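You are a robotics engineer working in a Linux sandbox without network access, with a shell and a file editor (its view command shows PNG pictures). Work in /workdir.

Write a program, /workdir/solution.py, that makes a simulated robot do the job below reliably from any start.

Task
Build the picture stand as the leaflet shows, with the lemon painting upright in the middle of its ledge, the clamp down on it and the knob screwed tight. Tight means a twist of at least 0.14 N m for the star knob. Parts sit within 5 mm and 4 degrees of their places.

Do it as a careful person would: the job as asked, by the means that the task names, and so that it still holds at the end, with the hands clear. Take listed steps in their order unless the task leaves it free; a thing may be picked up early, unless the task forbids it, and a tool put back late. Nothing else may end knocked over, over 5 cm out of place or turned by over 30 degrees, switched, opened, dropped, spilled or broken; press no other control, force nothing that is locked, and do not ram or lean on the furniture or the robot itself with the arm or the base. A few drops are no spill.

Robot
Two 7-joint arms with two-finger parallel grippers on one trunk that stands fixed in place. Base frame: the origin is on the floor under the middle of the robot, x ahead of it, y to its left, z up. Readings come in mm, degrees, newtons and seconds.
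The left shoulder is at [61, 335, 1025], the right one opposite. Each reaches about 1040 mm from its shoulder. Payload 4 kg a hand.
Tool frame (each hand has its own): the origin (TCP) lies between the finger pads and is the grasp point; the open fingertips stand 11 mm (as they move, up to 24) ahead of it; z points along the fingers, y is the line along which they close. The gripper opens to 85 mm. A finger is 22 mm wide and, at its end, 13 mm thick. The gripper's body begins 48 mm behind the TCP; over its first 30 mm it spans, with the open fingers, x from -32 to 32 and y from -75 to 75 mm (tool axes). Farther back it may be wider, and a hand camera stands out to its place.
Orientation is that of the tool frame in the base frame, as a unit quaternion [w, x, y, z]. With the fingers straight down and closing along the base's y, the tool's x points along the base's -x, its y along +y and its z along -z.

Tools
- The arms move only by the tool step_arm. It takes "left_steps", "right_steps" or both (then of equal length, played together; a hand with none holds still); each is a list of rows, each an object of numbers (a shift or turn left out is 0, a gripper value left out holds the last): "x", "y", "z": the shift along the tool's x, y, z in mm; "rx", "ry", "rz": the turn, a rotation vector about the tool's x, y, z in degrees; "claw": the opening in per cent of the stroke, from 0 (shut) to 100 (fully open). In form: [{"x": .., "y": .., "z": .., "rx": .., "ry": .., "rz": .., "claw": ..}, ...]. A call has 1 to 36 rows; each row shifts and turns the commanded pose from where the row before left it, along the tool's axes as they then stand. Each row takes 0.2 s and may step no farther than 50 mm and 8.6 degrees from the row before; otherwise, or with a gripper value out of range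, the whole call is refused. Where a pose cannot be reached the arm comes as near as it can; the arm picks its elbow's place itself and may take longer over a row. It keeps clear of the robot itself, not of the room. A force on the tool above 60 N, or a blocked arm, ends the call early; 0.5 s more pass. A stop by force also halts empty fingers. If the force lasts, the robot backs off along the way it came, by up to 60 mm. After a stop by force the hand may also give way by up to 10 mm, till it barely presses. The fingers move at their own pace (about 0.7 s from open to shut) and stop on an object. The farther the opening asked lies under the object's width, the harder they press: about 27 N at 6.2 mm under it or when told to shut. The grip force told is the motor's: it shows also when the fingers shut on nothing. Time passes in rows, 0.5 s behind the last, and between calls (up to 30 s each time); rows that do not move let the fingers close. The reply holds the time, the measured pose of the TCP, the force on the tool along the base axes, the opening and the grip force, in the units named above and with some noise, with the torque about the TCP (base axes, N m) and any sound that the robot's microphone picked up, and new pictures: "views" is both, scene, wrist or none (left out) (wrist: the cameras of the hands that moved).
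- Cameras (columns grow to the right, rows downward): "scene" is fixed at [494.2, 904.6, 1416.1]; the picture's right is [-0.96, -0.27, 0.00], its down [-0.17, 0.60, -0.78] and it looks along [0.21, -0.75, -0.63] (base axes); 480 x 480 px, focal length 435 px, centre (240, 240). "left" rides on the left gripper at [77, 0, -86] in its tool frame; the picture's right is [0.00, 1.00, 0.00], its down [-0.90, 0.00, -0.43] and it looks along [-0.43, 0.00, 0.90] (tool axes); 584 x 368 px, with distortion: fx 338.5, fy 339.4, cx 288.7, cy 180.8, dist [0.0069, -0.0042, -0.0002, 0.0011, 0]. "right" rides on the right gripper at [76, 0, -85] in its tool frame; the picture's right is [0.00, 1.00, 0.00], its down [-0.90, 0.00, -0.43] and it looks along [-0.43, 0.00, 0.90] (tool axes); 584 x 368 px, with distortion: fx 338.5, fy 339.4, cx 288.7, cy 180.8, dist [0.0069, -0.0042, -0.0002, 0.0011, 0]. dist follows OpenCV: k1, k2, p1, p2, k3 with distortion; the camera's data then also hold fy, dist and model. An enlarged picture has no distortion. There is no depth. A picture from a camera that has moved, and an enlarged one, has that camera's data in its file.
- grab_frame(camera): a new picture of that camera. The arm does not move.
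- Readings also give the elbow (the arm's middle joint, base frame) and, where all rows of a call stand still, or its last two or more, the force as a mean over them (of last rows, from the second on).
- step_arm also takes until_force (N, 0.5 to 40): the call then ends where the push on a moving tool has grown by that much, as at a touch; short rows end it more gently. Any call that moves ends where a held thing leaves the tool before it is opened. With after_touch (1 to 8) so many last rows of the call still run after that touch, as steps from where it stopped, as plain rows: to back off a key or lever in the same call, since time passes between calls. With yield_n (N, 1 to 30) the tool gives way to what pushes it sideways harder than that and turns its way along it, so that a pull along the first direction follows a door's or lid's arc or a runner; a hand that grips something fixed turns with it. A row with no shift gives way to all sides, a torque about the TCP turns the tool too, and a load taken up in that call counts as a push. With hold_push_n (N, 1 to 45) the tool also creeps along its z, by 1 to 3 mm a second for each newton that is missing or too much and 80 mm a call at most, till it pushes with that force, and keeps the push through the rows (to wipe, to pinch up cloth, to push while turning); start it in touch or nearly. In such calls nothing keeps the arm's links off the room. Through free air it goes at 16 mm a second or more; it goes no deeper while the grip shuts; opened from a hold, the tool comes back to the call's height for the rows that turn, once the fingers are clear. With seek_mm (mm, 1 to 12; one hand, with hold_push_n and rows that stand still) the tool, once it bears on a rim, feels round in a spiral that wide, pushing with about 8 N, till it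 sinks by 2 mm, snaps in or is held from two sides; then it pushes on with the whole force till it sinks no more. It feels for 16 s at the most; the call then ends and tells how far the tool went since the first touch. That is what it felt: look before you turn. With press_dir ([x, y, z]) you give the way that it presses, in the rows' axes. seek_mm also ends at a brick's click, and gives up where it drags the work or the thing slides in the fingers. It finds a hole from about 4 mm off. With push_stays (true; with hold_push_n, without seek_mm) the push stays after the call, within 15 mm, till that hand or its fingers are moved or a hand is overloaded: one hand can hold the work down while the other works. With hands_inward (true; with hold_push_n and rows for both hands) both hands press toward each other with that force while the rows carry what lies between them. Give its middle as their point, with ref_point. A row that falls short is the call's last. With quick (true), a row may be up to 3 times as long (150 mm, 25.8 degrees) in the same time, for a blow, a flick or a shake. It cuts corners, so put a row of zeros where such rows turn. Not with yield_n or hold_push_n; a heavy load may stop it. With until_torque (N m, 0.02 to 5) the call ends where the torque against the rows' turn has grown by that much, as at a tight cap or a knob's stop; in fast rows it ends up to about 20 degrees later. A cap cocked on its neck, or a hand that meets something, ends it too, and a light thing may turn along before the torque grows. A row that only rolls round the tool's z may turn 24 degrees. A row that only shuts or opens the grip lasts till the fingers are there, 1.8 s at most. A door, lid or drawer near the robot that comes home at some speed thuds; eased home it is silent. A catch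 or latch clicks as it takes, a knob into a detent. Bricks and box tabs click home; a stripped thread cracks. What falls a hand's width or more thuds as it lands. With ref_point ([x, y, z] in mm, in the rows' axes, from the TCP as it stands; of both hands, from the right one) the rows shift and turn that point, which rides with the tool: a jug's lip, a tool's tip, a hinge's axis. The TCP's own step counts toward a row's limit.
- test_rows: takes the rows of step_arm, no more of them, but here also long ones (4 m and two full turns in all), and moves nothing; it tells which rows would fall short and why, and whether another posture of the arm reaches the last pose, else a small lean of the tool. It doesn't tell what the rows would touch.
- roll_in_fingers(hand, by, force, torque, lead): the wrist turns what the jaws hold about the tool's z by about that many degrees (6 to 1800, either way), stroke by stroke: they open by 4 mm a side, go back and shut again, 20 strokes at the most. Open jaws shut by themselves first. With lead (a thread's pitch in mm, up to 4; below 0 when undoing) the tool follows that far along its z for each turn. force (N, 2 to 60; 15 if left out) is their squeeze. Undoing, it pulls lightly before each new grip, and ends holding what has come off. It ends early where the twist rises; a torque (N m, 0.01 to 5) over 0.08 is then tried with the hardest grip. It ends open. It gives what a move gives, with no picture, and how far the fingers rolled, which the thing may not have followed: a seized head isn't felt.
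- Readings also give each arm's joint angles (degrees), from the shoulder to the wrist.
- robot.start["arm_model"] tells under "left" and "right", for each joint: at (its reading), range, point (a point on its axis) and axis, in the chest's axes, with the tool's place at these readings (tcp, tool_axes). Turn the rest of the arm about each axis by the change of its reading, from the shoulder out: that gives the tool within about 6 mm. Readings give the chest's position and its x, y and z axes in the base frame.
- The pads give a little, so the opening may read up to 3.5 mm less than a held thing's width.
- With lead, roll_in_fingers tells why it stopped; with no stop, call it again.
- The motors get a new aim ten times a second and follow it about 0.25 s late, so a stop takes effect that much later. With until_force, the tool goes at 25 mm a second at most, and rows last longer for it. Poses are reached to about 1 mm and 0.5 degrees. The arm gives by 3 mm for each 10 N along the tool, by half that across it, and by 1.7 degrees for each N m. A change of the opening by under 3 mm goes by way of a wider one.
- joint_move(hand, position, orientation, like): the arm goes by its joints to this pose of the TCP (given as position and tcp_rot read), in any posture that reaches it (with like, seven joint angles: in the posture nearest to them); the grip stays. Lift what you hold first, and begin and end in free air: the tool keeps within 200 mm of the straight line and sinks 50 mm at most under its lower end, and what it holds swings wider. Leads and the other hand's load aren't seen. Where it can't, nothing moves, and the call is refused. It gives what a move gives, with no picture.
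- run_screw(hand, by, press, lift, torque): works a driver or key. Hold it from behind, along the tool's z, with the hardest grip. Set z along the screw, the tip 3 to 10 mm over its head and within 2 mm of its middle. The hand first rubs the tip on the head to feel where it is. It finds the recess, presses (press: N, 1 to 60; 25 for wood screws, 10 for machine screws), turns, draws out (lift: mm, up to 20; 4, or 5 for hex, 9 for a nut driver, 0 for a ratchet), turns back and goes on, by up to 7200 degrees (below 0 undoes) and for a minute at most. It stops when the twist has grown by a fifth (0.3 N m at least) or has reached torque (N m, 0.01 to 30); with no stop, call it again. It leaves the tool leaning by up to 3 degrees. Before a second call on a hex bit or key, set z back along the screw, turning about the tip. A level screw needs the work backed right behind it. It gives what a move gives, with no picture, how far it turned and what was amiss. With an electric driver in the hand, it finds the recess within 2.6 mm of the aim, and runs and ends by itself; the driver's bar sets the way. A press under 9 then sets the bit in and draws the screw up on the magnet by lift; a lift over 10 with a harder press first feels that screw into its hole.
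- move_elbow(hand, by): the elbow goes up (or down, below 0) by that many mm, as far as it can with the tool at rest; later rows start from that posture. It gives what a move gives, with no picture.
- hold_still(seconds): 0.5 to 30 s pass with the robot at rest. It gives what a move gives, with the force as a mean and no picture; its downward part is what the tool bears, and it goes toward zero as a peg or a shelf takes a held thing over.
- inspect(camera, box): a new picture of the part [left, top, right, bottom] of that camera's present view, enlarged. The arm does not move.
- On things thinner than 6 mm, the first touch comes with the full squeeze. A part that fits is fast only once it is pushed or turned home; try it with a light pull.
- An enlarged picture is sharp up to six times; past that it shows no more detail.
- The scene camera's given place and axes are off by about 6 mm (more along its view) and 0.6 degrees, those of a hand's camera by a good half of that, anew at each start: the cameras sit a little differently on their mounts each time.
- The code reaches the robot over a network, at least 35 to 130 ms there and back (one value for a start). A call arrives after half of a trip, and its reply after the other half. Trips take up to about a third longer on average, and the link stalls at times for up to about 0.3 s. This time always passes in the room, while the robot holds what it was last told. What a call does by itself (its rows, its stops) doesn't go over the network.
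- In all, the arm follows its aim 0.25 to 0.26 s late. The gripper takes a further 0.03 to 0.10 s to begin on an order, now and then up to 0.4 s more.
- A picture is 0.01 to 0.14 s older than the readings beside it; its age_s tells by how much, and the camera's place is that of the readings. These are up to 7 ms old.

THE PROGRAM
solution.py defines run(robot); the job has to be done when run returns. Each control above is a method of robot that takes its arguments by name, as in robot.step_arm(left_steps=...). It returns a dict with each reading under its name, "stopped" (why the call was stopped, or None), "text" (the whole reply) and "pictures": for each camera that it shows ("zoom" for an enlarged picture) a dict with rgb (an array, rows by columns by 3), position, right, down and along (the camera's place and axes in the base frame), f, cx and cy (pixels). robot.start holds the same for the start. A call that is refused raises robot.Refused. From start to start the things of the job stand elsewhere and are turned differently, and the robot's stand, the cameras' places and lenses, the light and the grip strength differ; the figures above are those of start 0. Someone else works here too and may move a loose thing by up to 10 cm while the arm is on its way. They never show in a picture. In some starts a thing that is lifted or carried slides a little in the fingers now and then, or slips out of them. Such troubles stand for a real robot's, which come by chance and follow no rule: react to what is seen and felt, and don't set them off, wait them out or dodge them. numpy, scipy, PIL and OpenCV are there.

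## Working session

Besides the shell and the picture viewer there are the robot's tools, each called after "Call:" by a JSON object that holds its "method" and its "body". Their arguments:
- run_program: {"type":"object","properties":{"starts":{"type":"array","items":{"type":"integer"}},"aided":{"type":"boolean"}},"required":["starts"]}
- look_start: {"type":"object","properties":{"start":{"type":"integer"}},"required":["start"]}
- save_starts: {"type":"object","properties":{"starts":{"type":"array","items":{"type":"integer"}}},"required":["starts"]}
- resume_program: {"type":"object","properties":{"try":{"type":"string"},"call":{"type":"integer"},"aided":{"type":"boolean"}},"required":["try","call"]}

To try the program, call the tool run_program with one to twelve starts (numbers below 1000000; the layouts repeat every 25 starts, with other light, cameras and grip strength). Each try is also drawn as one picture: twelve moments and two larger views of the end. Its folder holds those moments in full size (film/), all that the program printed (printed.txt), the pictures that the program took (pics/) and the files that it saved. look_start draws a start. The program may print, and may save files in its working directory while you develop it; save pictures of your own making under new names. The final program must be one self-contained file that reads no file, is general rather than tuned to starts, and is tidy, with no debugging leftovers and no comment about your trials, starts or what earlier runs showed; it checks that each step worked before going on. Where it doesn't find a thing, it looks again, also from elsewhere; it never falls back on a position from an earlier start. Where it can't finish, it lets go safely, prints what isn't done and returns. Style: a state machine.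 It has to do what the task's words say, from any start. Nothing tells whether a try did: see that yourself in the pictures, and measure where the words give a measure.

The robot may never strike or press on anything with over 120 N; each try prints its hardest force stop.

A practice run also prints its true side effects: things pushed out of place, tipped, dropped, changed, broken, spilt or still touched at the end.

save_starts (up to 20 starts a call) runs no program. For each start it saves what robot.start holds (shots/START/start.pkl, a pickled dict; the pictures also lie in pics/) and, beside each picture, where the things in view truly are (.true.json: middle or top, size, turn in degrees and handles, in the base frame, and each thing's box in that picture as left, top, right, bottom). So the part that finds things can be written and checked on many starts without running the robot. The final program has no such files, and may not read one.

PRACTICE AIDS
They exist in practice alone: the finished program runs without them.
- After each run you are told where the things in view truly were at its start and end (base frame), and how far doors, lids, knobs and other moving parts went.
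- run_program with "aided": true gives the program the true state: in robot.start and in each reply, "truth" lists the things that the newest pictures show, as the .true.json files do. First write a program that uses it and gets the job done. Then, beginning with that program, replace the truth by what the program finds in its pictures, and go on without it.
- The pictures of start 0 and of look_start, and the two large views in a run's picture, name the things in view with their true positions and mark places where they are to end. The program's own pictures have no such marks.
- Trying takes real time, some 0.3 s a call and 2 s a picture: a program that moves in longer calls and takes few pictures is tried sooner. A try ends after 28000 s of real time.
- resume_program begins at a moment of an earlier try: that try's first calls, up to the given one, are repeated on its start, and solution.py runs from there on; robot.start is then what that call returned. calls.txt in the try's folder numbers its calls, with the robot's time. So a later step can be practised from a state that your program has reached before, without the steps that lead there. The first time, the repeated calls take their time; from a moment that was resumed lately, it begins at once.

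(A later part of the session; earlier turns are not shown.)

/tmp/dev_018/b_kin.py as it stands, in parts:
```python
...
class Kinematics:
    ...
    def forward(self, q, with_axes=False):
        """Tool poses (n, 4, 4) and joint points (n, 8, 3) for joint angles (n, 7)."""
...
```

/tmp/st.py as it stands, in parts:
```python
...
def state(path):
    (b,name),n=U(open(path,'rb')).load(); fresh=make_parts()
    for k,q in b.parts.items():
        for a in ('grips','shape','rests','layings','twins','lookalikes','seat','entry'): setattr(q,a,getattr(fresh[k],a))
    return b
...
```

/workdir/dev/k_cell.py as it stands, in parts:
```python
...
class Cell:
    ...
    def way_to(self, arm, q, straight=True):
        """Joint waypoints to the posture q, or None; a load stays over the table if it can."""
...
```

```bash
cd /workdir; cut -c1-260 runs/019_start4/printed.txt | sed -n 150,172p; ls -la --time-style=full-iso runs/019_start4/s_survey_0.pkl runs/019_start8/s_survey_0.pkl runs/019_start4/s_give_up* runs/019_start8/s_give_up*; nproc; free -m; python3 -c "
import cv2,numpy as np
ims=[cv2.imread(f'runs/019_start4/m{n}_{k}.jpg') for n,k in ((351,0),(351,1),(351,2),(442,2))]
M=np.concatenate([np.concatenate(ims[i:i+2],1) for i in (0,2)]);cv2.imwrite('/tmp/m.png',cv2.resize(M,None,fx=.8,fy=.8,interpolation=cv2.INTER_AREA))"
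```

```text
    [351] base 0.76 [-0.1 0.2 -0.1]; ledge 1107 0.73 0.71 [0.5 0.4 0.3 0.3 0.1 0.1]; HELD rail 1545 0.62 0.58 d[-0.  0.  0.1 -0.6 0.1 -0.7] at[-1.9 2.6 29.6 -2.4 0.1 -0.3]
    at rail 18.0 True [-1.2 -1.2  1.1]
    [359] base 0.76 [ 0.1 -0. -0. ]; ledge 1133 0.74 0.73 [0.1 0.6 0.3 0.4 0.1 0.1]; HELD rail 1576 0.65 0.63 d[ 0.3 0. -0. -0.1 -0.9 -0.2] at[-2.9 4.7 27.5 -1.4 0.2 -1.9]
    at rail 12.7 True [-3.4 -0.4  1.2]
    [368] base 0.76 [-1.5 2.3 -1. ]; ledge 1210 0.72 0.70 [ 0.  0.6 0.3 0.4 0.2 -0.1]; HELD rail 1544 0.64 0.62 d[ 1.2 0. -0.5 0.3 -3.2 -0.4] at[-0.9 4.6 22.1 -1.2 2.4 -1.2]
    at rail 18.4 True [-1.4 -0.3  0.5]
    [378] base 0.76 [ 0.1 -0.  0. ]; ledge 1172 0.72 0.69 [-0.1 0.6 0.3 0.4 0.1 -0.2]; HELD rail 1558 0.64 0.57 d[ 0.3 0.  0.4 0. -0.2 -0.3] at[-1.8 3.5 27.7 -1.4 0.1 -2.5]
    at rail 18.4 True [-2.2 -0.6 -0.4]
    [388] base 0.76 [-0.3 0.5 -0.2]; ledge 1194 0.72 0.70 [-0.2 0.8 0.3 0.4 0.2 -0.1]; HELD rail 1556 0.62 0.57 d[ 0.4 0. -0.2 0.3 -1. -0.6] at[-1.9 5.4 25.6 -1. -0.1 -2.3]
    at rail 26.0 True [-4.4 -0.5 -0.6]
    [396] base 0.79 [-1.  2.9 -0.9]; ledge 1269 0.69 0.69 [-0.2 0.7 0.2 0.5 0.1 -0.3]; HELD rail 1541 0.61 0.58 d[ 0.4 0.1 0.4 0.2 -0.2 -0.3] at[ 0.2 4.2 33.5 -1. -0.6 -2.3]
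    at rail 34.5 True [-1.  -1.2 -1.8]
    [406] base 0.80 [-3.3 3.2 -1.3]; ledge 1394 0.69 0.67 [-0.4 0.7 0.2 0.5 0. -0.3]; HELD rail 1761 0.60 0.59 d[-0.3 -0. -0.7 -1.  0. -0.5] at[-4.5 3.1 42.7 -2. -0.5 -3. ]
    at rail 38.9 True [-2.6 -0.6  0.5]
    [415] base 0.80 [-1.1 1.5 -0.6]; ledge 1400 0.68 0.66 [-0.4 0.9 0.3 0.5 0.1 -0.2]; HELD rail 1773 0.56 0.53 d[ 0. -0.  0.4 0.2 0.1 0.5] at[-3.5 5.6 46.1 0. -1.3 -1.4]
    at rail 39.8 True [-2.7 -0.3  0.2]
Trouble: the rail does not go home
[421] t=789 cpu=129 recover
[423] t=797 cpu=129 search
[423] t=797 cpu=129 choose_way
[423] t=797 cpu=129 carry
    [426] base 0.83 [-1.5 2.3 -0.9]; ledge 559 0.69 0.66 [-0.4 0.7 0.2 0.6 0.2 -0.2]
[427] t=801 cpu=130 insert
-rw-r--r-- 1 agent agent 1182431 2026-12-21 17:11:30.552529788 +0000 runs/019_start4/s_give_up_515.pkl
-rw-r--r-- 1 agent agent 1173669 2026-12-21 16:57:16.276500346 +0000 runs/019_start4/s_survey_0.pkl
-rw-r--r-- 1 agent agent 1181754 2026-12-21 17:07:45.558101868 +0000 runs/019_start8/s_give_up_367.pkl
-rw-r--r-- 1 agent agent 1173669 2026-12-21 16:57:16.656500359 +0000 runs/019_start8/s_survey_0.pkl
2
               total        used        free      shared  buff/cache   available
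Mem:            3987         270        3784          13         113        3716
Swap:              0           0           0
```

View /tmp/m.png

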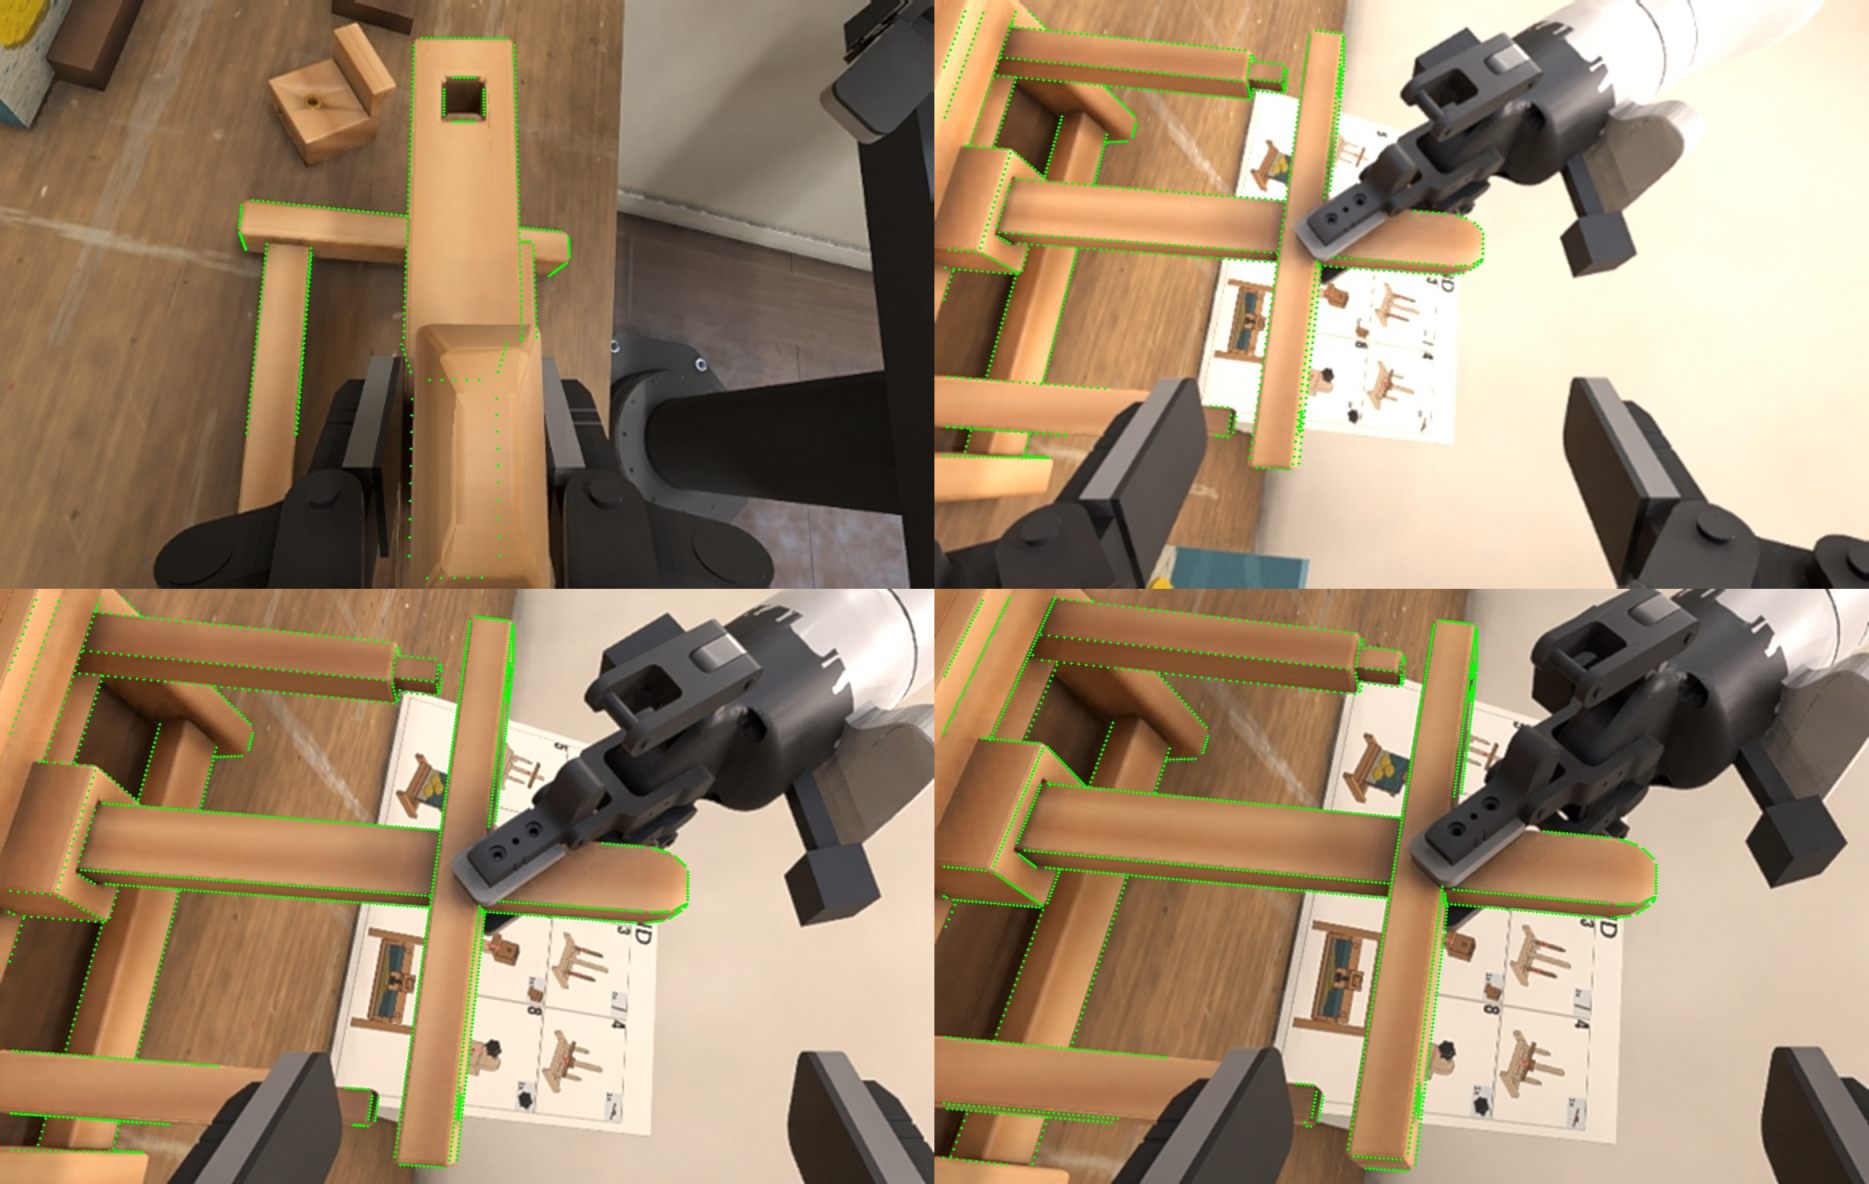

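View /workdir/runs/019_start8/film.png

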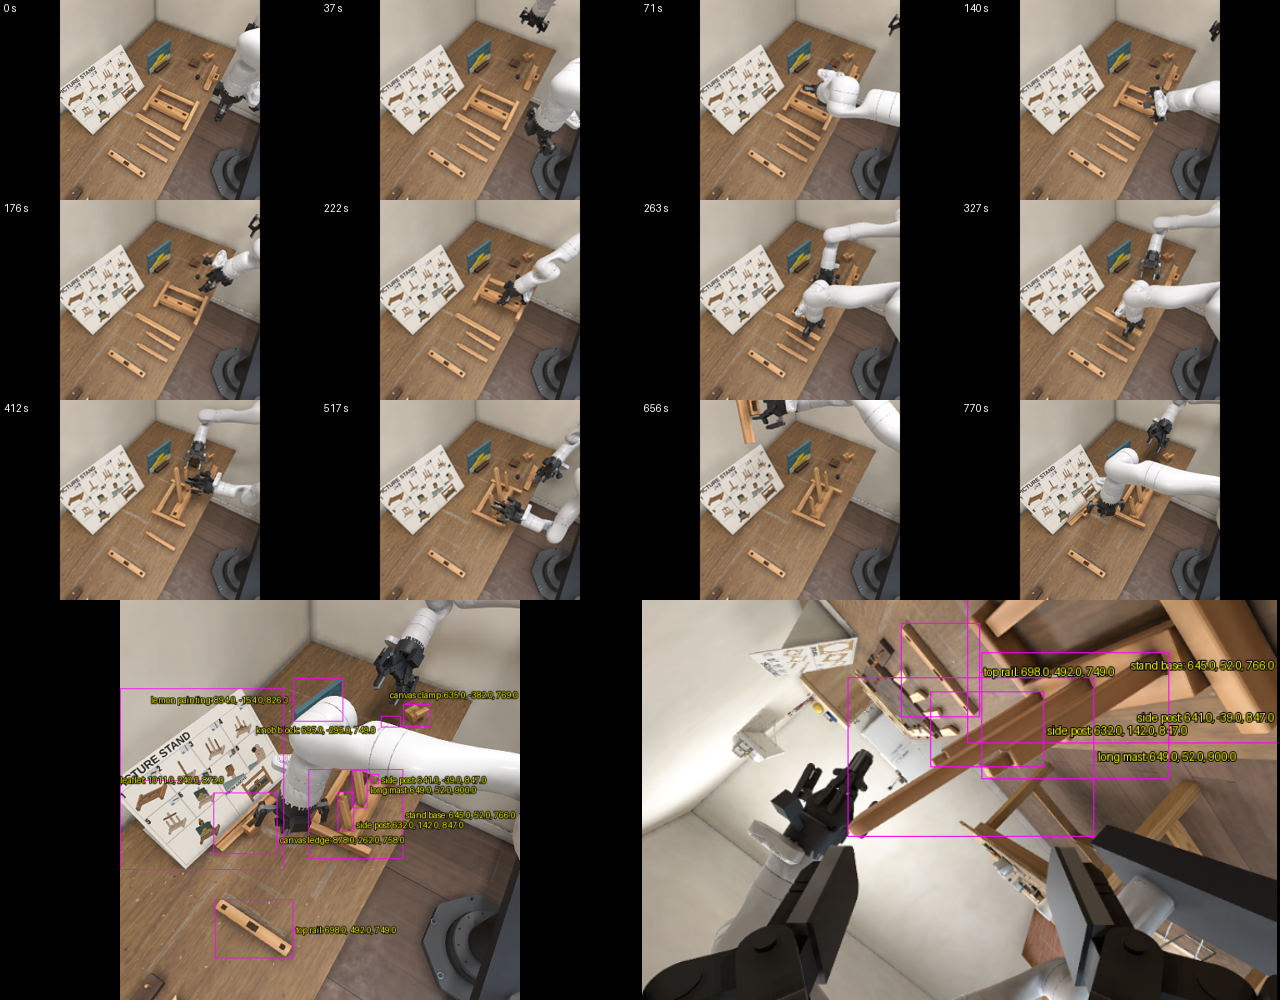

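```bash
cd /workdir; sed -n '320,335p;358,372p' runs/019_start8/calls.txt; sed -n '68,78p' runs/019_start4/calls.txt; cat > /tmp/t15.py <<'E'
exec(open('/tmp/st.py').read())
import glob,re
for d in sys.argv[1:]:
  for f in sorted(glob.glob(d+'/s_carry_*.pkl'),key=lambda f:int(re.findall(r'\d+',f)[-1])):
    b=state(f); p=b.plan; arm=p.arm; q=p.put_track[0]; t=time.time()
    way=b.cell.way_to(arm,q)
    if way is None: print(f,'none'); continue
    Q=np.concatenate([np.linspace(a,c,20) for a,c in zip([arm.joints]+way,way)]); P=arm.kin.forward(Q)[0][:,:3,3]
    print(f.split('/')[-1],p.part.name,arm.name,'dq',(q-arm.joints).round(),len(way),'len',np.linalg.norm(np.diff(P,axis=0),axis=1).sum().round(),'direct',np.linalg.norm(P[0]-P[-1]).round(),'min',P.min(0).round(),'max',P.max(0).round(),round(time.time()-t,1))
E
OPENBLAS_NUM_THREADS=1 python3 /tmp/t15.py runs/019_start8 runs/019_start4 runs/016_start10
```

```text
320 638.5 s step_arm
321 640.1 s step_arm
322 655.7 s joint_move
323 659.3 s joint_move
324 665.0 s joint_move
325 667.3 s joint_move
326 669.0 s joint_move
327 670.7 s joint_move
328 680.6 s joint_move
329 686.8 s joint_move
330 690.8 s joint_move
331 694.8 s joint_move
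332 698.4 s joint_move
333 701.2 s joint_move
334 703.5 s joint_move
335 705.0 s hold_still
358 740.2 s step_arm
359 742.6 s step_arm
360 744.3 s step_arm
361 748.5 s joint_move
362 754.0 s joint_move
363 759.6 s joint_move
364 762.2 s joint_move
365 763.6 s hold_still
366 763.7 s grab_frame
367 770.3 s joint_move
68 182.5 s step_arm
69 184.2 s step_arm
70 188.9 s joint_move
71 193.2 s joint_move
72 194.7 s hold_still
73 194.8 s grab_frame
74 200.0 s joint_move
75 200.8 s joint_move
76 202.4 s hold_still
77 206.0 s joint_move
78 210.6 s joint_move
s_carry_83.pkl base right dq [  -5.   13.   25.  -36.   83. -102.   -9.] 2 len 409.0 direct 27.0 min [617.  45. 847.] max [723. 192. 945.] 0.0
s_carry_138.pkl mast left dq [  40.   16.    0.   29.  -53. -126.   14.] 2 len 485.0 direct 202.0 min [583.  29. 837.] max [743. 245. 970.] 0.1
s_carry_176.pkl right post left dq [  59.   11.   -1.   22.  -63. -122.   16.] 3 len 1230.0 direct 424.0 min [615. -61. 837.] max [ 782.  379. 1376.] 0.4
s_carry_225.pkl left post left dq [  48.   28.   15.   28.  -45. -120.  -17.] 2 len 627.0 direct 182.0 min [619. 142. 839.] max [ 780.  356. 1057.] 0.1
s_carry_321.pkl ledge left dq [-48. -10.  -1.  22.   0.   9. -40.] 2 len 1159.0 direct 576.0 min [ 516. -236.  841.] max [ 763.  332. 1284.] 0.3
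s_carry_360.pkl ledge left dq [ 56. -25.   2. -11.  61. -15. 189.] 2 len 551.0 direct 398.0 min [615.  54. 842.] max [ 760.  349. 1110.] 0.1
s_carry_43.pkl base left dq [  0.  -5.  -2.  10.  -2. -11. -15.] 1 len 25.0 direct 25.0 min [597.  82. 848.] max [609. 104. 848.] 0.0
s_carry_69.pkl mast left dq [  47.   18.    0.   26.  -58. -125.    4.] 2 len 553.0 direct 228.0 min [560.  77. 829.] max [800. 301. 926.] 0.1
s_carry_96.pkl mast left dq [  73.   -4.   14.   93.  -68. -154.   18.] 4 len 1065.0 direct 491.0 min [604.  80. 840.] max [ 912.  600. 1015.] 0.4
s_carry_136.pkl mast left dq [  73.   -3.   14.   91.  -67. -153.   18.] 3 len 1392.0 direct 489.0 min [604.  59. 840.] max [ 881.  754. 1114.] 0.3
s_carry_181.pkl right post left dq [  57.   10.    0.   21.  -69. -123.   15.] 5 len 1587.0 direct 368.0 min [ 479. -171.  837.] max [ 696.  349. 1447.] 0.8
s_carry_222.pkl left post left dq [ 60.  22.  15.  42. 133.  54. 149.] 2 len 540.0 direct 249.0 min [601. 170. 823.] max [657. 511. 940.] 0.1
s_carry_282.pkl ledge left dq [-30. -36.   3.  13. -33.  10.  46.] 2 len 559.0 direct 445.0 min [ 586. -262.  847.] max [ 737.   87. 1129.] 0.1
s_carry_326.pkl rail left dq [ 40. -23.   4.   1.  -8.   6. -41.] 2 len 621.0 direct 527.0 min [668.  91. 836.] max [ 768.  548. 1100.] 0.1
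s_carry_423.pkl rail left dq [ 2. -3.  7.  6. -4. -2.  2.] 1 len 8.0 direct 8.0 min [ 678.   97. 1100.] max [ 685.  101. 1101.] 0.0
s_carry_188.pkl left post left dq [ 60.  30.  29.  38. 141.  55. 147.] 4 len 572.0 direct 222.0 min [577. 144. 838.] max [648. 464. 961.] 0.1
s_carry_233.pkl ledge left dq [-52. -52. -26.  51.  -9.  27.  35.] 3 len 949.0 direct 431.0 min [ 574. -277.  847.] max [ 759.  184. 1284.] 1.9
s_carry_284.pkl rail right dq [-50. -27.  15.   8.  30. 105. -13.] 2 len 761.0 direct 527.0 min [601.  -5. 834.] max [ 710.  452. 1181.] 0.1
s_carry_340.pkl painting right dq [ 26.  -9.  -2.  10.   2.   3. -43.] 3 len 645.0 direct 337.0 min [ 568. -276.  968.] max [ 760.   14. 1210.] 1.2
s_carry_380.pkl clamp left dq [ 23. -40.  -2.  38.  71. -12.  65.] 2 len 519.0 direct 300.0 min [657.  52. 842.] max [ 803.  144. 1198.] 0.1
s_carry_419.pkl knob right dq [ 44.  -3.  -1.  31. 103.   7. 138.] 2 len 517.0 direct 241.0 min [ 549. -215.  864.] max [ 607.   57. 1063.] 0.1
```

```bash
cd /workdir; ls; wc -l dev/*.py; cat build.sh; cat dev/PATIENCE; cat dev/RESUME 2>/dev/null; ls runs | tail -20
```

```text
build.sh
dev
mont.py
pics
runs
shots
solution.py
start0
tab.py
    90 dev/a_geom.py
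    97 dev/b_kin.py
   126 dev/c_boxes.py
   170 dev/d_plan.py
   162 dev/e_arm.py
   150 dev/f_pic.py
    91 dev/g_shape.py
   224 dev/h_parts.py
   146 dev/i_fit.py
   208 dev/j_find.py
   172 dev/k_cell.py
   417 dev/l_grasp.py
    41 dev/lib0.py
   160 dev/m_eyes.py
   348 dev/n_hands.py
   152 dev/o_main.py
    57 dev/off.py
    69 dev/t_collect.py
    51 dev/t_exp1.py
    17 dev/t_exp2.py
    16 dev/t_exp3.py
    15 dev/t_survey.py
    72 dev/y_dev.py
  3051 total
#!/bin/bash
# usage: build.sh letters [extra files]
cd /workdir/dev; L=$1; shift
cat $(for ((i=0;i<${#L};i++)); do ls ${L:$i:1}_*.py; done) "$@" > ../solution.py
python3 -c "import ast;ast.parse(open('/workdir/solution.py').read())"; wc -l ../solution.py
4
/workdir/runs/016_start10/s_start_thread_424.pkl
009_start3
009_start4
009_start5
009_start6
009_start7
009_start8
009_start9
010_start4
011_start4
012_start4
013_start1
013_start10
014_start1
014_start10
015_start1
016_start10
017_start10
018_start10
019_start4
019_start8
```

```bash
cd /workdir/dev; cat a_*.py b_*.py c_*.py
```

```text
import itertools
from contextlib import contextmanager
from dataclasses import dataclass
from functools import partial

import cv2
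import numpy as np
from scipy import ndimage
from scipy.spatial import ConvexHull
from scipy.spatial.transform import Rotation

HANDS = ("left", "right")
EX, EY, EZ = np.eye(3)
TABLE_HEIGHT = 740.0


# ---------------------------------------------------------------- geometry

def unit(v):
    v = np.asarray(v, float)
    return v / (np.linalg.norm(v, axis=-1, keepdims=True) + 1e-12)


def rot(axis, degrees=1.0):
    """Rotation by the vector axis * degrees."""
    return Rotation.from_rotvec(np.radians(np.asarray(axis, float) * degrees)).as_matrix()


def rotvec(R):
    return np.degrees(Rotation.from_matrix(R).as_rotvec())


def frame(p=(0, 0, 0), R=None):
    T = np.eye(4)
    T[:3, 3] = p
    if R is not None:
        T[:3, :3] = R
    return T


def turn(axis, degrees):
    return frame(R=rot(axis, degrees))


def shift(x=0.0, y=0.0, z=0.0):
    return frame((x, y, z))


def moved(T, d):
    """T displaced by the base-frame vector d."""
    return frame(T[:3, 3] + d, T[:3, :3])


def inv(T):
    return frame(-T[:3, :3].T @ T[:3, 3], T[:3, :3].T)


def apply(T, points):
    return np.asarray(points, float) @ T[:3, :3].T + T[:3, 3]


def tool_frame(p, along, closing):
    z = unit(along)
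    y = unit(closing - z * (z @ closing))
    return frame(p, np.stack([np.cross(y, z), y, z], 1))


def difference(A, B):
    """Distance in mm and angle in degrees between two poses."""
    return (np.linalg.norm(A[:3, 3] - B[:3, 3]),
            np.linalg.norm(rotvec(A[:3, :3].T @ B[:3, :3])))


def close_to(A, B, distance, angle):
    return bool(np.all(np.array(difference(A, B)) < (distance, angle)))


def between(A, B, t):
    w = rotvec(A[:3, :3].T @ B[:3, :3])
    return frame(A[:3, 3] + t * (B[:3, 3] - A[:3, 3]), A[:3, :3] @ rot(w, t))


def heading(T):
    return np.degrees(np.arctan2(T[1, 0], T[0, 0]))


def wrap(degrees):
    return (degrees + 180.0) % 360.0 - 180.0


# -------------------------------------------------------------- kinematics

def spin(angle, about_z):
    c, s = np.cos(angle), np.sin(angle)
    R = np.zeros(angle.shape + (3, 3))
    i, j, k = (0, 1, 2) if about_z else (2, 0, 1)
    R[..., i, i] = R[..., j, j] = c
    R[..., j, i], R[..., i, j], R[..., k, k] = s, -s, 1.0
    return R


def euler_zyz(R, sign):
    b = sign * np.arccos(np.clip(R[:, 2, 2], -1, 1))
    a = np.arctan2(sign * R[:, 1, 2], sign * R[:, 0, 2])
    c = np.arctan2(sign * R[:, 2, 1], -sign * R[:, 2, 0])
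    return a, b, c


class Kinematics:
    """A z-y-z-y-z-y-z arm; its spare freedom is the elbow's swivel angle."""

    def __init__(self, model, chest):
        T, points, axes = np.eye(4), [], []
        for p, a, at in zip(model["point"], model["axis"], model["at"]):
            points.append(apply(T, p))
            axes.append(T[:3, :3] @ unit(a))
            R = rot(unit(a), -at)
            T = T @ frame(np.array(p) - R @ p, R)
        points = np.array(points + [apply(T, model["tcp"])]) + chest
        self.root, self.links = points[0], np.diff(points, axis=0)
        self.sign = np.array([np.sign(a[1] + a[2]) for a in axes])
        self.tool = np.round(T[:3, :3] @ np.array(model["tool_axes"]).T)
        self.low, self.high = np.array(model["range"], float).T
        self.shoulder = np.array([*points[0, :2], points[1, 2]])
        self.upper, self.fore, self.hand = np.diff(points[[1, 3, 5, 7], 2])

    def forward(self, q, with_axes=False):
        """Tool poses (n, 4, 4) and joint points (n, 8, 3) for joint angles (n, 7)."""
        th = np.radians(np.atleast_2d(q)) * self.sign
        R = np.eye(3)
        points, axes = [np.tile(self.root, (len(th), 1))], []
        for i in range(7):
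            R = R @ spin(th[:, i], i % 2 == 0)
            axes.append(R[:, :, 2 - i % 2] * self.sign[i])
            points.append(points[-1] + R @ self.links[i])
        T = np.tile(np.eye(4), (len(th), 1, 1))
        T[:, :3, :3], T[:, :3, 3] = R @ self.tool, points[-1]
        points = np.stack(points, 1)
        return (T, points, np.stack(axes, 1)) if with_axes else (T, points)

    def swivel_axes(self, wrist):
        u = unit(wrist - self.shoulder)
        up = unit(EZ - u * u[:, 2:])
        return u, up, np.cross(u, up)

    def swivel(self, q):
        points = self.forward(q)[1]
        _, up, side = self.swivel_axes(points[:, 5])
        e = points[:, 3] - self.shoulder
        return np.degrees(np.arctan2((e * side).sum(1), (e * up).sum(1)))

    def inverse(self, T, swivel, flip):
        """Joint angles for poses (n, 4, 4), swivels and wrist flips; nan where out of reach."""
        psi = np.radians(swivel)[:, None]
        R = T[:, :3, :3] @ self.tool.T
        aim = T[:, :3, 3].copy()
        for _ in range(3):
            wrist = aim - self.hand * R[:, :, 2]
            d = np.linalg.norm(wrist - self.shoulder, axis=1, keepdims=True)
            d = np.clip(d, 150.0, self.upper + self.fore - 0.5)
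            u, up, side = self.swivel_axes(wrist)
            a = (d * d + self.upper ** 2 - self.fore ** 2) / (2 * d)
            elbow = a * u + np.sqrt(self.upper ** 2 - a * a) * (np.cos(psi) * up + np.sin(psi) * side)
            z3, z5 = unit(elbow), unit(d * u - elbow)
            y = unit(np.cross(z3, z5))
            R3 = np.stack([np.cross(y, z3), y, z3], 2)
            bend = np.arccos(np.clip((z3 * z5).sum(1), -1, 1))
            R4 = R3 @ spin(bend, False)
            th = np.stack([*euler_zyz(R3, 1.0), bend,
                           *euler_zyz(R4.transpose(0, 2, 1) @ R, flip)], 1)
            q = np.degrees(th) * self.sign
            miss = T[:, :3, 3] - self.forward(q)[0][:, :3, 3]
            aim += miss
        q[np.linalg.norm(miss, axis=1) > 3.0] = np.nan
        return q

    def margin(self, q):
        """Degrees to the nearest joint limit; a nearly straight elbow counts as one."""
        low = self.low + np.array([0, 0, 0, 12, 0, 0, 0])
        return np.nan_to_num(np.minimum(q - low, self.high - q).min(-1), nan=-99.0)

    def jacobian(self, q):
        T, points, axes = self.forward(q, True)
        lever = np.cross(axes, T[:, None, :3, 3] - points[:, :7])
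        return np.concatenate([lever, axes * 300.0], 2).transpose(0, 2, 1)


# ------------------------------------------------------------------ solids

class Boxes:
    """Oriented boxes with rounded margins; centres and axes may carry a batch axis."""

    def __init__(self, centre, axes, half, radius):
        self.centre, self.axes, self.half, self.radius = centre, axes, half, radius

    @staticmethod
    def of(spans, radius=0.0):
        """From rows (x0, x1, y0, y1, z0, z1)."""
        s = np.array(spans, float).reshape(-1, 3, 2)
        return Boxes(s.mean(2), np.tile(np.eye(3), (len(s), 1, 1)),
                     np.abs(s[..., 1] - s[..., 0]) / 2, np.zeros(len(s)) + radius)

    @staticmethod
    def join(groups):
        groups = list(groups) or [Boxes.of([])]
        return Boxes(np.concatenate([g.centre for g in groups], -2),
                     np.concatenate([g.axes for g in groups], -3),
                     np.concatenate([g.half for g in groups]),
                     np.concatenate([g.radius for g in groups]))

    def at(self, T):
        R = T[..., None, :3, :3]
        centre = (R @ self.centre[..., None])[..., 0] + T[..., None, :3, 3]
        return Boxes(centre, R @ self.axes, self.half, self.radius)

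    def grown(self, by):
        return Boxes(self.centre, self.axes, self.half, self.radius + by)

    def some(self, which):
        return Boxes(self.centre[which], self.axes[which], self.half[which], self.radius[which])

    def item(self, i):
        return Boxes(self.centre[i], self.axes[i], self.half, self.radius)

    def corners(self):
        signs = np.array(list(itertools.product((-1, 1), repeat=3)))
        local = signs * self.half[:, None]
        return (self.centre[:, None] + local @ self.axes.transpose(0, 2, 1)).reshape(-1, 3)


def gap(moving, fixed, cap=40.0):
    """Least distance, up to cap, from each batch item of moving to the fixed boxes."""
    n = len(moving.centre)
    out = np.full(n, cap)
    if not len(fixed.half) or not n:
        return out
    if n > 600:
        return np.concatenate([gap(moving.item(slice(i, i + 600)), fixed, cap) for i in range(0, n, 600)])
    to_local = fixed.axes.transpose(1, 0, 2).reshape(3, -1)
    local = (moving.centre @ to_local).reshape(n, -1, len(fixed.half), 3)
    local -= np.einsum("bi,bij->bj", fixed.centre, fixed.axes)
    outside = np.maximum(np.abs(local) - fixed.half, 0.0)
    reach = np.linalg.norm(moving.half, axis=1) + moving.radius + cap
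    i, a, b = np.nonzero((outside ** 2).sum(-1) < (reach[:, None] + fixed.radius) ** 2)
    if not len(i):
        return out
    t, ha, hb = local[i, a, b], moving.half[a], fixed.half[b]
    A = moving.axes[i, a].transpose(0, 2, 1) @ fixed.axes[b]
    near = np.clip(t, -hb, hb)
    for _ in range(3):
        own = t + np.einsum("ki,kij->kj", np.clip(np.einsum("kij,kj->ki", A, near - t), -ha, ha), A)
        near = np.clip(own, -hb, hb)
    eye = np.broadcast_to(np.eye(3), A.shape)
    crossed = np.cross(A[:, :, None], eye[:, None]).reshape(-1, 9, 3)
    axes = np.concatenate([A, eye, crossed, (own - near)[:, None]], 1)
    size = np.linalg.norm(axes, axis=2)
    apart = (np.abs(axes @ t[..., None]) - np.abs(axes) @ hb[..., None]
             - np.abs(axes @ A.transpose(0, 2, 1)) @ ha[..., None])[..., 0]
    apart = np.where(size > 1e-3, apart / np.maximum(size, 1e-3), -1e3).max(1)
    np.minimum.at(out, i, apart - moving.radius[a] - fixed.radius[b])
    return out


def hidden(eye, points, boxes, shrink=0.0):
    """Which points the boxes hide from the eye."""
    if not len(boxes.half) or not len(points):
        return np.zeros(len(points), bool)
    half = boxes.half + boxes.radius[:, None] * 0.9 - shrink
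    o = np.einsum("bi,bij->bj", eye - boxes.centre, boxes.axes)
    d = ((points - eye) @ boxes.axes.transpose(1, 0, 2).reshape(3, -1)).reshape(len(points), -1, 3)
    d = 1.0 / np.where(np.abs(d) < 1e-9, 1e-9, d)
    t0, t1 = (-half - o) * d, (half - o) * d
    enter, leave = np.minimum(t0, t1).max(2), np.maximum(t0, t1).min(2)
    return ((enter < leave) & (enter > 0) & (enter < 1)).any(1)


def fingertip(opening):
    """How far the fingertips stand ahead of the TCP."""
    return 24.0 - 57.0 * (1.0 - np.sqrt(1.0 - ((opening / 2.0 - 6.0) / 57.0) ** 2))


def finger_boxes(opening):
    h, t = opening / 2.0, fingertip(opening)
    return Boxes.of([(x0, x1, s * y0, s * y1, z0, z1) for s in (1, -1)
                     for x0, x1, y0, y1, z0, z1 in ((-11, 11, h, h + 13, t - 38, t),
                                                    (-15, 15, h, h + 31, t - 58, t - 37),
                                                    (-20, 20, 58, 76, -60, -32))])


PALM = Boxes.of([(-20, 20, -76, 76, -92, -56), (-20, 20, -40, 40, -60, -46),
                 (-56, -30, -18, 18, -120, -80), (58, 100, -17, 17, -122, -80),
                 (30, 82, -50, 50, -167, -140)])
WRIST = Boxes.of([(-12, 12, -12, 12, -240, -122)], 25.0)
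TRUNK = Boxes.of([(-170, 170, -430, 430, 600, 760), (-130, -20, -45, 45, 700, 1900)])


def hand_boxes(opening):
    return Boxes.join([finger_boxes(opening), PALM, WRIST])


def limb_boxes(kin, points):
    """Capsules for forearm, elbow, wrist, wrist link, upper arm and base column."""
    ends = ((3, 5), (3, 3), (5, 5), (5, 6), (1, 3), (0, 1))
    a, b = (points[:, [e[k] for e in ends]] for k in (0, 1))
    b[:, 3] = (a[:, 3] + b[:, 3]) / 2
    axes = np.zeros(a.shape + (3,))
    axes[..., 2] = z = unit(b - a + 1e-6 * EZ)
    axes[..., 0] = x = unit(np.cross(z, (0.36, 0.48, 0.8)))
    axes[..., 1] = np.cross(z, x)
    half = np.array([kin.fore, 0, 0, 84.0, kin.upper, 130.0])[:, None] * EZ / 2
    return Boxes((a + b) / 2, axes, half, np.array([48.0, 66.0, 58.0, 44.0, 54.0, 54.0]))
```

```bash
cd /workdir/dev; cat d_*.py e_*.py
```

```text
# ---------------------------------------------------------- motion planning

SWIVELS = np.arange(-90.0, 91.0, 15.0)
JOINT_COST = np.array([1.0, 1.0, 0.7, 0.8, 0.6, 0.7, 0.45])


class Space:
    """Where one arm may go among fixed obstacles, with a given opening and load.

    The brink is the least x that the tool should keep to.
    """

    def __init__(self, kin, obstacles, robot, opening=85.0, load=None):
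        self.kin, self.obstacles, self.robot = kin, obstacles, robot
        self.hand = hand_boxes(opening)
        self.tool = self.hand if load is None else Boxes.join([self.hand, load])
        self.above_table = obstacles.some(obstacles.centre[:, 2] > TABLE_HEIGHT)
        self.brink = -np.inf

    def clearance(self, q, cap=40.0, with_tool=True):
        """Room in mm; the links and the rest of the robot get an extra margin."""
        q = np.atleast_2d(q)
        if len(q) > 300:
            return np.concatenate([self.clearance(q[i:i + 300], cap, with_tool) for i in range(0, len(q), 300)])
        T, points = self.kin.forward(q)
        limbs, tool = limb_boxes(self.kin, points), self.tool.at(T)
        outer = Boxes(limbs.centre[:, :4], limbs.axes[:, :4], limbs.half[:4], limbs.radius[:4])
        room = gap(Boxes.join([tool] * with_tool + [limbs.grown(8.0)]), self.obstacles, cap)
        room = np.minimum(room, gap(Boxes.join([tool, outer]), self.robot, cap + 15.0) - 15.0)
        room = np.minimum(room, 0.4 * (T[:, 0, 3] - self.brink))
        shoulder, upper = points[:, 1:2], points[:, 3:4] - points[:, 1:2]
        along = np.clip(((tool.centre - shoulder) * upper).sum(2, keepdims=True) / self.kin.upper ** 2, -0.7, 1)
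        own = np.linalg.norm(tool.centre - shoulder - along * upper, axis=2)
        return np.minimum(room, (own - np.linalg.norm(self.tool.half, axis=1) - 70.0).min(1))

    def within_reach(self, poses):
        wrist = poses[:, :3, 3] - self.kin.hand * poses[:, :3, 2]
        return np.linalg.norm(wrist - self.kin.shoulder, axis=1) < self.kin.upper + self.kin.fore - 5.0

    def postures(self, poses, margin=6.0):
        """All postures for poses (n, 4, 4) as (index of the pose, joints, swivel, flip)."""
        index, swivel, flip = (g.ravel() for g in np.meshgrid(np.arange(len(poses)), SWIVELS, (1.0, -1.0)))
        ok = self.within_reach(poses)[index]
        index, swivel, flip = index[ok], swivel[ok], flip[ok]
        q = self.kin.inverse(poses[index], swivel, flip) if len(index) else np.zeros((0, 7))
        ok = self.kin.margin(q) > margin
        return index[ok], q[ok], swivel[ok], flip[ok]

    def follow(self, q, poses):
        """Joint tracks (n, m, 7) along poses (n, m, 4, 4) with least joint motion; nan if lost."""
        q, track = q.copy(), []
        for k in range(poses.shape[1]):
            for _ in range(3):
                T = self.kin.forward(q)[0]
                w = Rotation.from_matrix(poses[:, k, :3, :3] @ T[:, :3, :3].transpose(0, 2, 1)).as_rotvec()
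                e = np.concatenate([poses[:, k, :3, 3] - T[:, :3, 3], 300.0 * w], 1)
                J = self.kin.jacobian(q)
                Jt = J.transpose(0, 2, 1)
                q = q + np.degrees(Jt @ np.linalg.solve(J @ Jt + 25.0 * np.eye(6), e[..., None]))[..., 0]
            track.append(np.where(np.linalg.norm(e, axis=1, keepdims=True) < 2.0, q, np.nan))
        return np.stack(track, 1)

    def tracks(self, paths, near=None):
        """For each tool path (n, m, 4, 4) that the arm can follow: (its index, a cost, the joint track).

        Near holds a posture for each path that its track should stay close to.
        """
        if not len(paths):
            return []
        index, q, swivel, _ = self.postures(paths[:, 0], 8.0)
        if not len(q):
            return []
        track = np.concatenate([q[:, None], self.follow(q, paths[index, 1:])], 1)
        margin = self.kin.margin(track).min(1)
        cost = np.maximum(25.0 - margin, 0.0) + 0.12 * np.abs(swivel)
        cost += 0.3 * np.maximum(20.0 - np.abs(track[..., 5]).min(1), 0.0)
        cost += 0.1 * np.abs(np.diff(track, axis=1)).max(2).sum(1)
        if near is not None:
            cost += 0.05 * np.linalg.norm((q - near[index]) * JOINT_COST, axis=1)
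        found = []
        for i in np.unique(index[margin > 6.0]):
            rows = np.flatnonzero((index == i) & (margin > 6.0))
            for row in rows[np.argsort(cost[rows])][:8]:
                room = self.clearance(track[row, ::2], 30.0, False).min()
                if room > 8.0 and self.clearance(q[row], 10.0)[0] > 6.0:
                    found.append((i, cost[row] + 0.5 * (30.0 - room), track[row]))
                    if room > 25.0:
                        break
        return found

    def segment_free(self, a, b, need):
        """The room asked for grows from what the ends have to the full need."""
        steps = max(2, int(np.abs(b - a) @ (0.5, 0.5, 0.4, 0.4, 0.25, 0.25, 0.15)) + 2)
        q = np.linspace(a, b, steps)
        return all((self.clearance(part, 30.0) >= need(part)).all()
                   for part in (q[::4], q[2::4], q[1::2]) if len(part))

    def route(self, start, goal, rng, straight=True, room=22.0):
        """A list of joint waypoints from start to goal, or None."""
        ends = np.array([start, goal])
        have = np.minimum(self.clearance(ends) - 1.5, room)

        def need(q):
            away = np.abs(q[:, None] - ends).max(2)
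            return np.minimum((have + 0.6 * away).min(1), room)

        if straight and self.segment_free(start, goal, need):
            return [goal]
        path = self.detour(start, goal, rng, need) or self.grow_trees(start, goal, rng, need)
        if path is None or len(path) == 3:
            return path and path[1:]
        i, short = 0, []
        while i < len(path) - 1:
            i = next(j for j in range(len(path) - 1, i, -1)
                     if j == i + 1 or self.segment_free(path[i], path[j], need))
            short.append(path[i])
        return short

    def detour(self, start, goal, rng, need):
        spread = np.array([25.0, 25.0, 25.0, 25.0, 25.0, 25.0, 20.0]) * rng.uniform(0.3, 1.5, (400, 1))
        via = start + rng.uniform(0.0, 1.0, (400, 1)) * (goal - start) + spread * rng.normal(size=(400, 7))
        via = via[self.kin.margin(via) > 5.0]
        via = via[self.clearance(via) >= 35.0]
        cost = sum(np.linalg.norm((via - q) * JOINT_COST, axis=1) for q in (start, goal))
        for q in via[np.argsort(cost)[:40]]:
            if self.segment_free(start, q, need) and self.segment_free(q, goal, need):
                return [start, q, goal]
        return None

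    def grow_trees(self, start, goal, rng, need):
        trees = [([start], [-1]), ([goal], [-1])]
        low = np.maximum(np.minimum(start, goal) - 70.0, self.kin.low + 5.0)
        high = np.minimum(np.maximum(start, goal) + 70.0, self.kin.high - 5.0)

        def extend(tree, target):
            i = int(np.argmin(np.linalg.norm((np.array(tree[0]) - target) * JOINT_COST, axis=1)))
            d = target - tree[0][i]
            q = tree[0][i] + d * min(1.0, 25.0 / (np.linalg.norm(d * JOINT_COST) + 1e-9))
            if not self.segment_free(tree[0][i], q, need):
                return None
            tree[0].append(q)
            tree[1].append(i)
            return q

        def branch(tree):
            i = len(tree[0]) - 1
            while i >= 0:
                yield tree[0][i]
                i = tree[1][i]

        for k in range(1200):
            q = extend(trees[k % 2], rng.uniform(low, high))
            while q is not None:
                reached = extend(trees[1 - k % 2], q)
                if reached is None:
                    break
                if np.allclose(reached, q):
                    return list(branch(trees[0]))[::-1] + list(branch(trees[1]))[1:]
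        return None

    def legs(self, a, b):
        """Cuts a joint segment till the tool stays near the straight line on each leg."""
        p = self.kin.forward(np.linspace(a, b, 13))[0][:, :3, 3]
        astray = np.linalg.norm(p - np.linspace(p[0], p[-1], 13), axis=1).max()
        if astray < 110.0 and p[:, 2].min() > min(p[0, 2], p[-1, 2]) - 25.0:
            return [b]
        middle = (a + b) / 2
        return self.legs(a, middle) + self.legs(middle, b)


# --------------------------------------------------------------- the robot

CAMERA_MOUNT = frame((76.8, 0.0, -85.3), np.array([[0.0, -0.9026, -0.4305],
                                                   [1.0, 0.0, 0.0],
                                                   [0.0, -0.4305, 0.9026]]) / (1.0, 1.0000086, 1.0000086))
LENS = np.array([338.5, 289.0, 181.0])
PICTURE_SIZE = np.array([584.0, 368.0])


class Trouble(Exception):
    """A step did not go as planned."""


class Refusal(Trouble):
    """The robot refused a call."""


class StandMoved(Trouble):
    """The stand has to be found anew."""


class BadHold(Trouble):
    """The part has to be taken anew."""


class Arm:
    """One arm: its readings, its commanded pose and its camera."""

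    def __init__(self, rig, name):
        self.rig, self.name = rig, name
        start = rig.robot.start
        self.kin = Kinematics(start["arm_model"][name], np.array(start["chest position"]))
        self.mount = CAMERA_MOUNT.copy()
        self.table_colour = None
        self.aim = self.pose
        self.load = None
        self.way_out = []
        self.moving = False

    def reading(self, key):
        return self.rig.readings[f"{self.name}_{key}"]

    @property
    def pose(self):
        w, x, y, z = self.reading("tcp_rot")
        return frame(self.reading("position"), Rotation.from_quat([x, y, z, w]).as_matrix())

    @property
    def joints(self):
        return np.array(self.reading("joint angles"), float)

    @property
    def roll(self):
        """The last joint's angle, counted the way that drives a screw in."""
        return self.joints[6] * self.kin.sign[6] * self.kin.tool[2, 2]

    @property
    def opening(self):
        return float(self.reading("finger_gap"))

    @property
    def force(self):
        return np.array(self.reading("ft_force"), float)

    def boxes(self, with_load=True):
        groups = [limb_boxes(self.kin, self.kin.forward(self.joints)[1]).item(0),
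                  hand_boxes(self.opening).at(self.pose)]
        if self.load and with_load:
            groups.append(self.load.shape.boxes.at(self.pose @ self.load.hold))
        return Boxes.join(groups)

    def step(self, rows, **options):
        """Plays rows; returns why they were cut short, or None."""
        stopped = self.rig.call("step_arm", **{f"{self.name}_steps": rows}, **options)
        self.moving = bool(stopped) or any(set(row) - {"claw"} for row in rows[-2:])
        if stopped or "hold_push_n" in options or "yield_n" in options:
            self.aim = self.pose
        else:
            for row in rows:
                v = [row.get(k, 0.0) for k in ("x", "y", "z", "rx", "ry", "rz")]
                self.aim = self.aim @ frame(v[:3], rot(v[3:]))
        return stopped

    def rows_to(self, goals, pace):
        rows, last = [], self.aim
        for goal in goals:
            distance, angle = difference(last, goal)
            n = int(max(1, np.ceil(distance / pace), np.ceil(angle / min(6.0, 1.0 + pace / 3.0))))
            poses = [between(last, goal, k / n) for k in range(n + 1)]
            for a, b in zip(poses, poses[1:]):
                d = inv(a) @ b
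                values = np.r_[d[:3, 3], rotvec(d[:3, :3])]
                rows.append(dict(zip(("x", "y", "z", "rx", "ry", "rz"), map(float, values))))
            last = goal
        return rows

    def line(self, *goals, pace=20.0, rest=0, **options):
        """Straight moves through the goals at pace mm a row, then rest rows at a standstill."""
        rows = self.rows_to(goals, pace) + [{}] * rest
        for i in range(0, len(rows), 36):
            stopped = self.step(rows[i:i + 36], **options)
            if stopped:
                return stopped
        return None

    def settle(self, goal, tolerance=0.8):
        """Moves to the goal in free air, and corrects the commanded pose by the measured one."""
        for _ in range(4):
            stopped = self.line(goal, rest=2)
            distance, angle = difference(self.pose, goal)
            if stopped or (distance < tolerance and angle < 0.5 * tolerance):
                return stopped
            self.aim = between(self.aim, self.pose, 0.7)
        return None

    def wait(self, seconds=0.5):
        self.rig.call("hold_still", seconds=seconds)

    def steady(self):
        if self.moving:
            self.wait(0.8)
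            self.moving = False

    def grip(self, opening):
        self.step([{"claw": float(np.clip(opening / 0.85, 0.0, 100.0))}])

    def swing(self, q, halvings=3):
        """Goes by the joints to the posture q, in shorter legs if refused; tells whether it got there."""
        T = self.kin.forward(q)[0][0]
        x, y, z, w = Rotation.from_matrix(T[:3, :3]).as_quat()
        try:
            stopped = self.rig.call("joint_move", hand=self.name, position=T[:3, 3].tolist(),
                                    orientation=[w, x, y, z], like=q.tolist())
        except Refusal:
            return halvings > 0 and all(self.swing(leg, halvings - 1) for leg in ((self.joints + q) / 2, q))
        self.aim, self.moving = self.pose if stopped else T, True
        if stopped:
            raise Trouble(f"the {self.name} arm was stopped on its way: {stopped}")
        points = self.kin.forward(np.array([self.joints, q]))[1]
        return np.linalg.norm(points[0] - points[1], axis=1).max() < 90.0 and np.abs(self.joints - q).max() < 90.0


class Rig:
    """The robot and its latest readings."""

    def __init__(self, robot):
        self.robot = robot
        self.readings = dict(robot.start)
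        self.arms = {name: Arm(self, name) for name in HANDS}

    def call(self, method, **arguments):
        try:
            reply = getattr(self.robot, method)(**arguments)
        except self.robot.Refused as refusal:
            raise Refusal(f"{method} was refused: {refusal}") from None
        self.readings.update(reply)
        return reply["stopped"]

    def other(self, arm):
        return self.arms["left" if arm.name == "right" else "right"]
```

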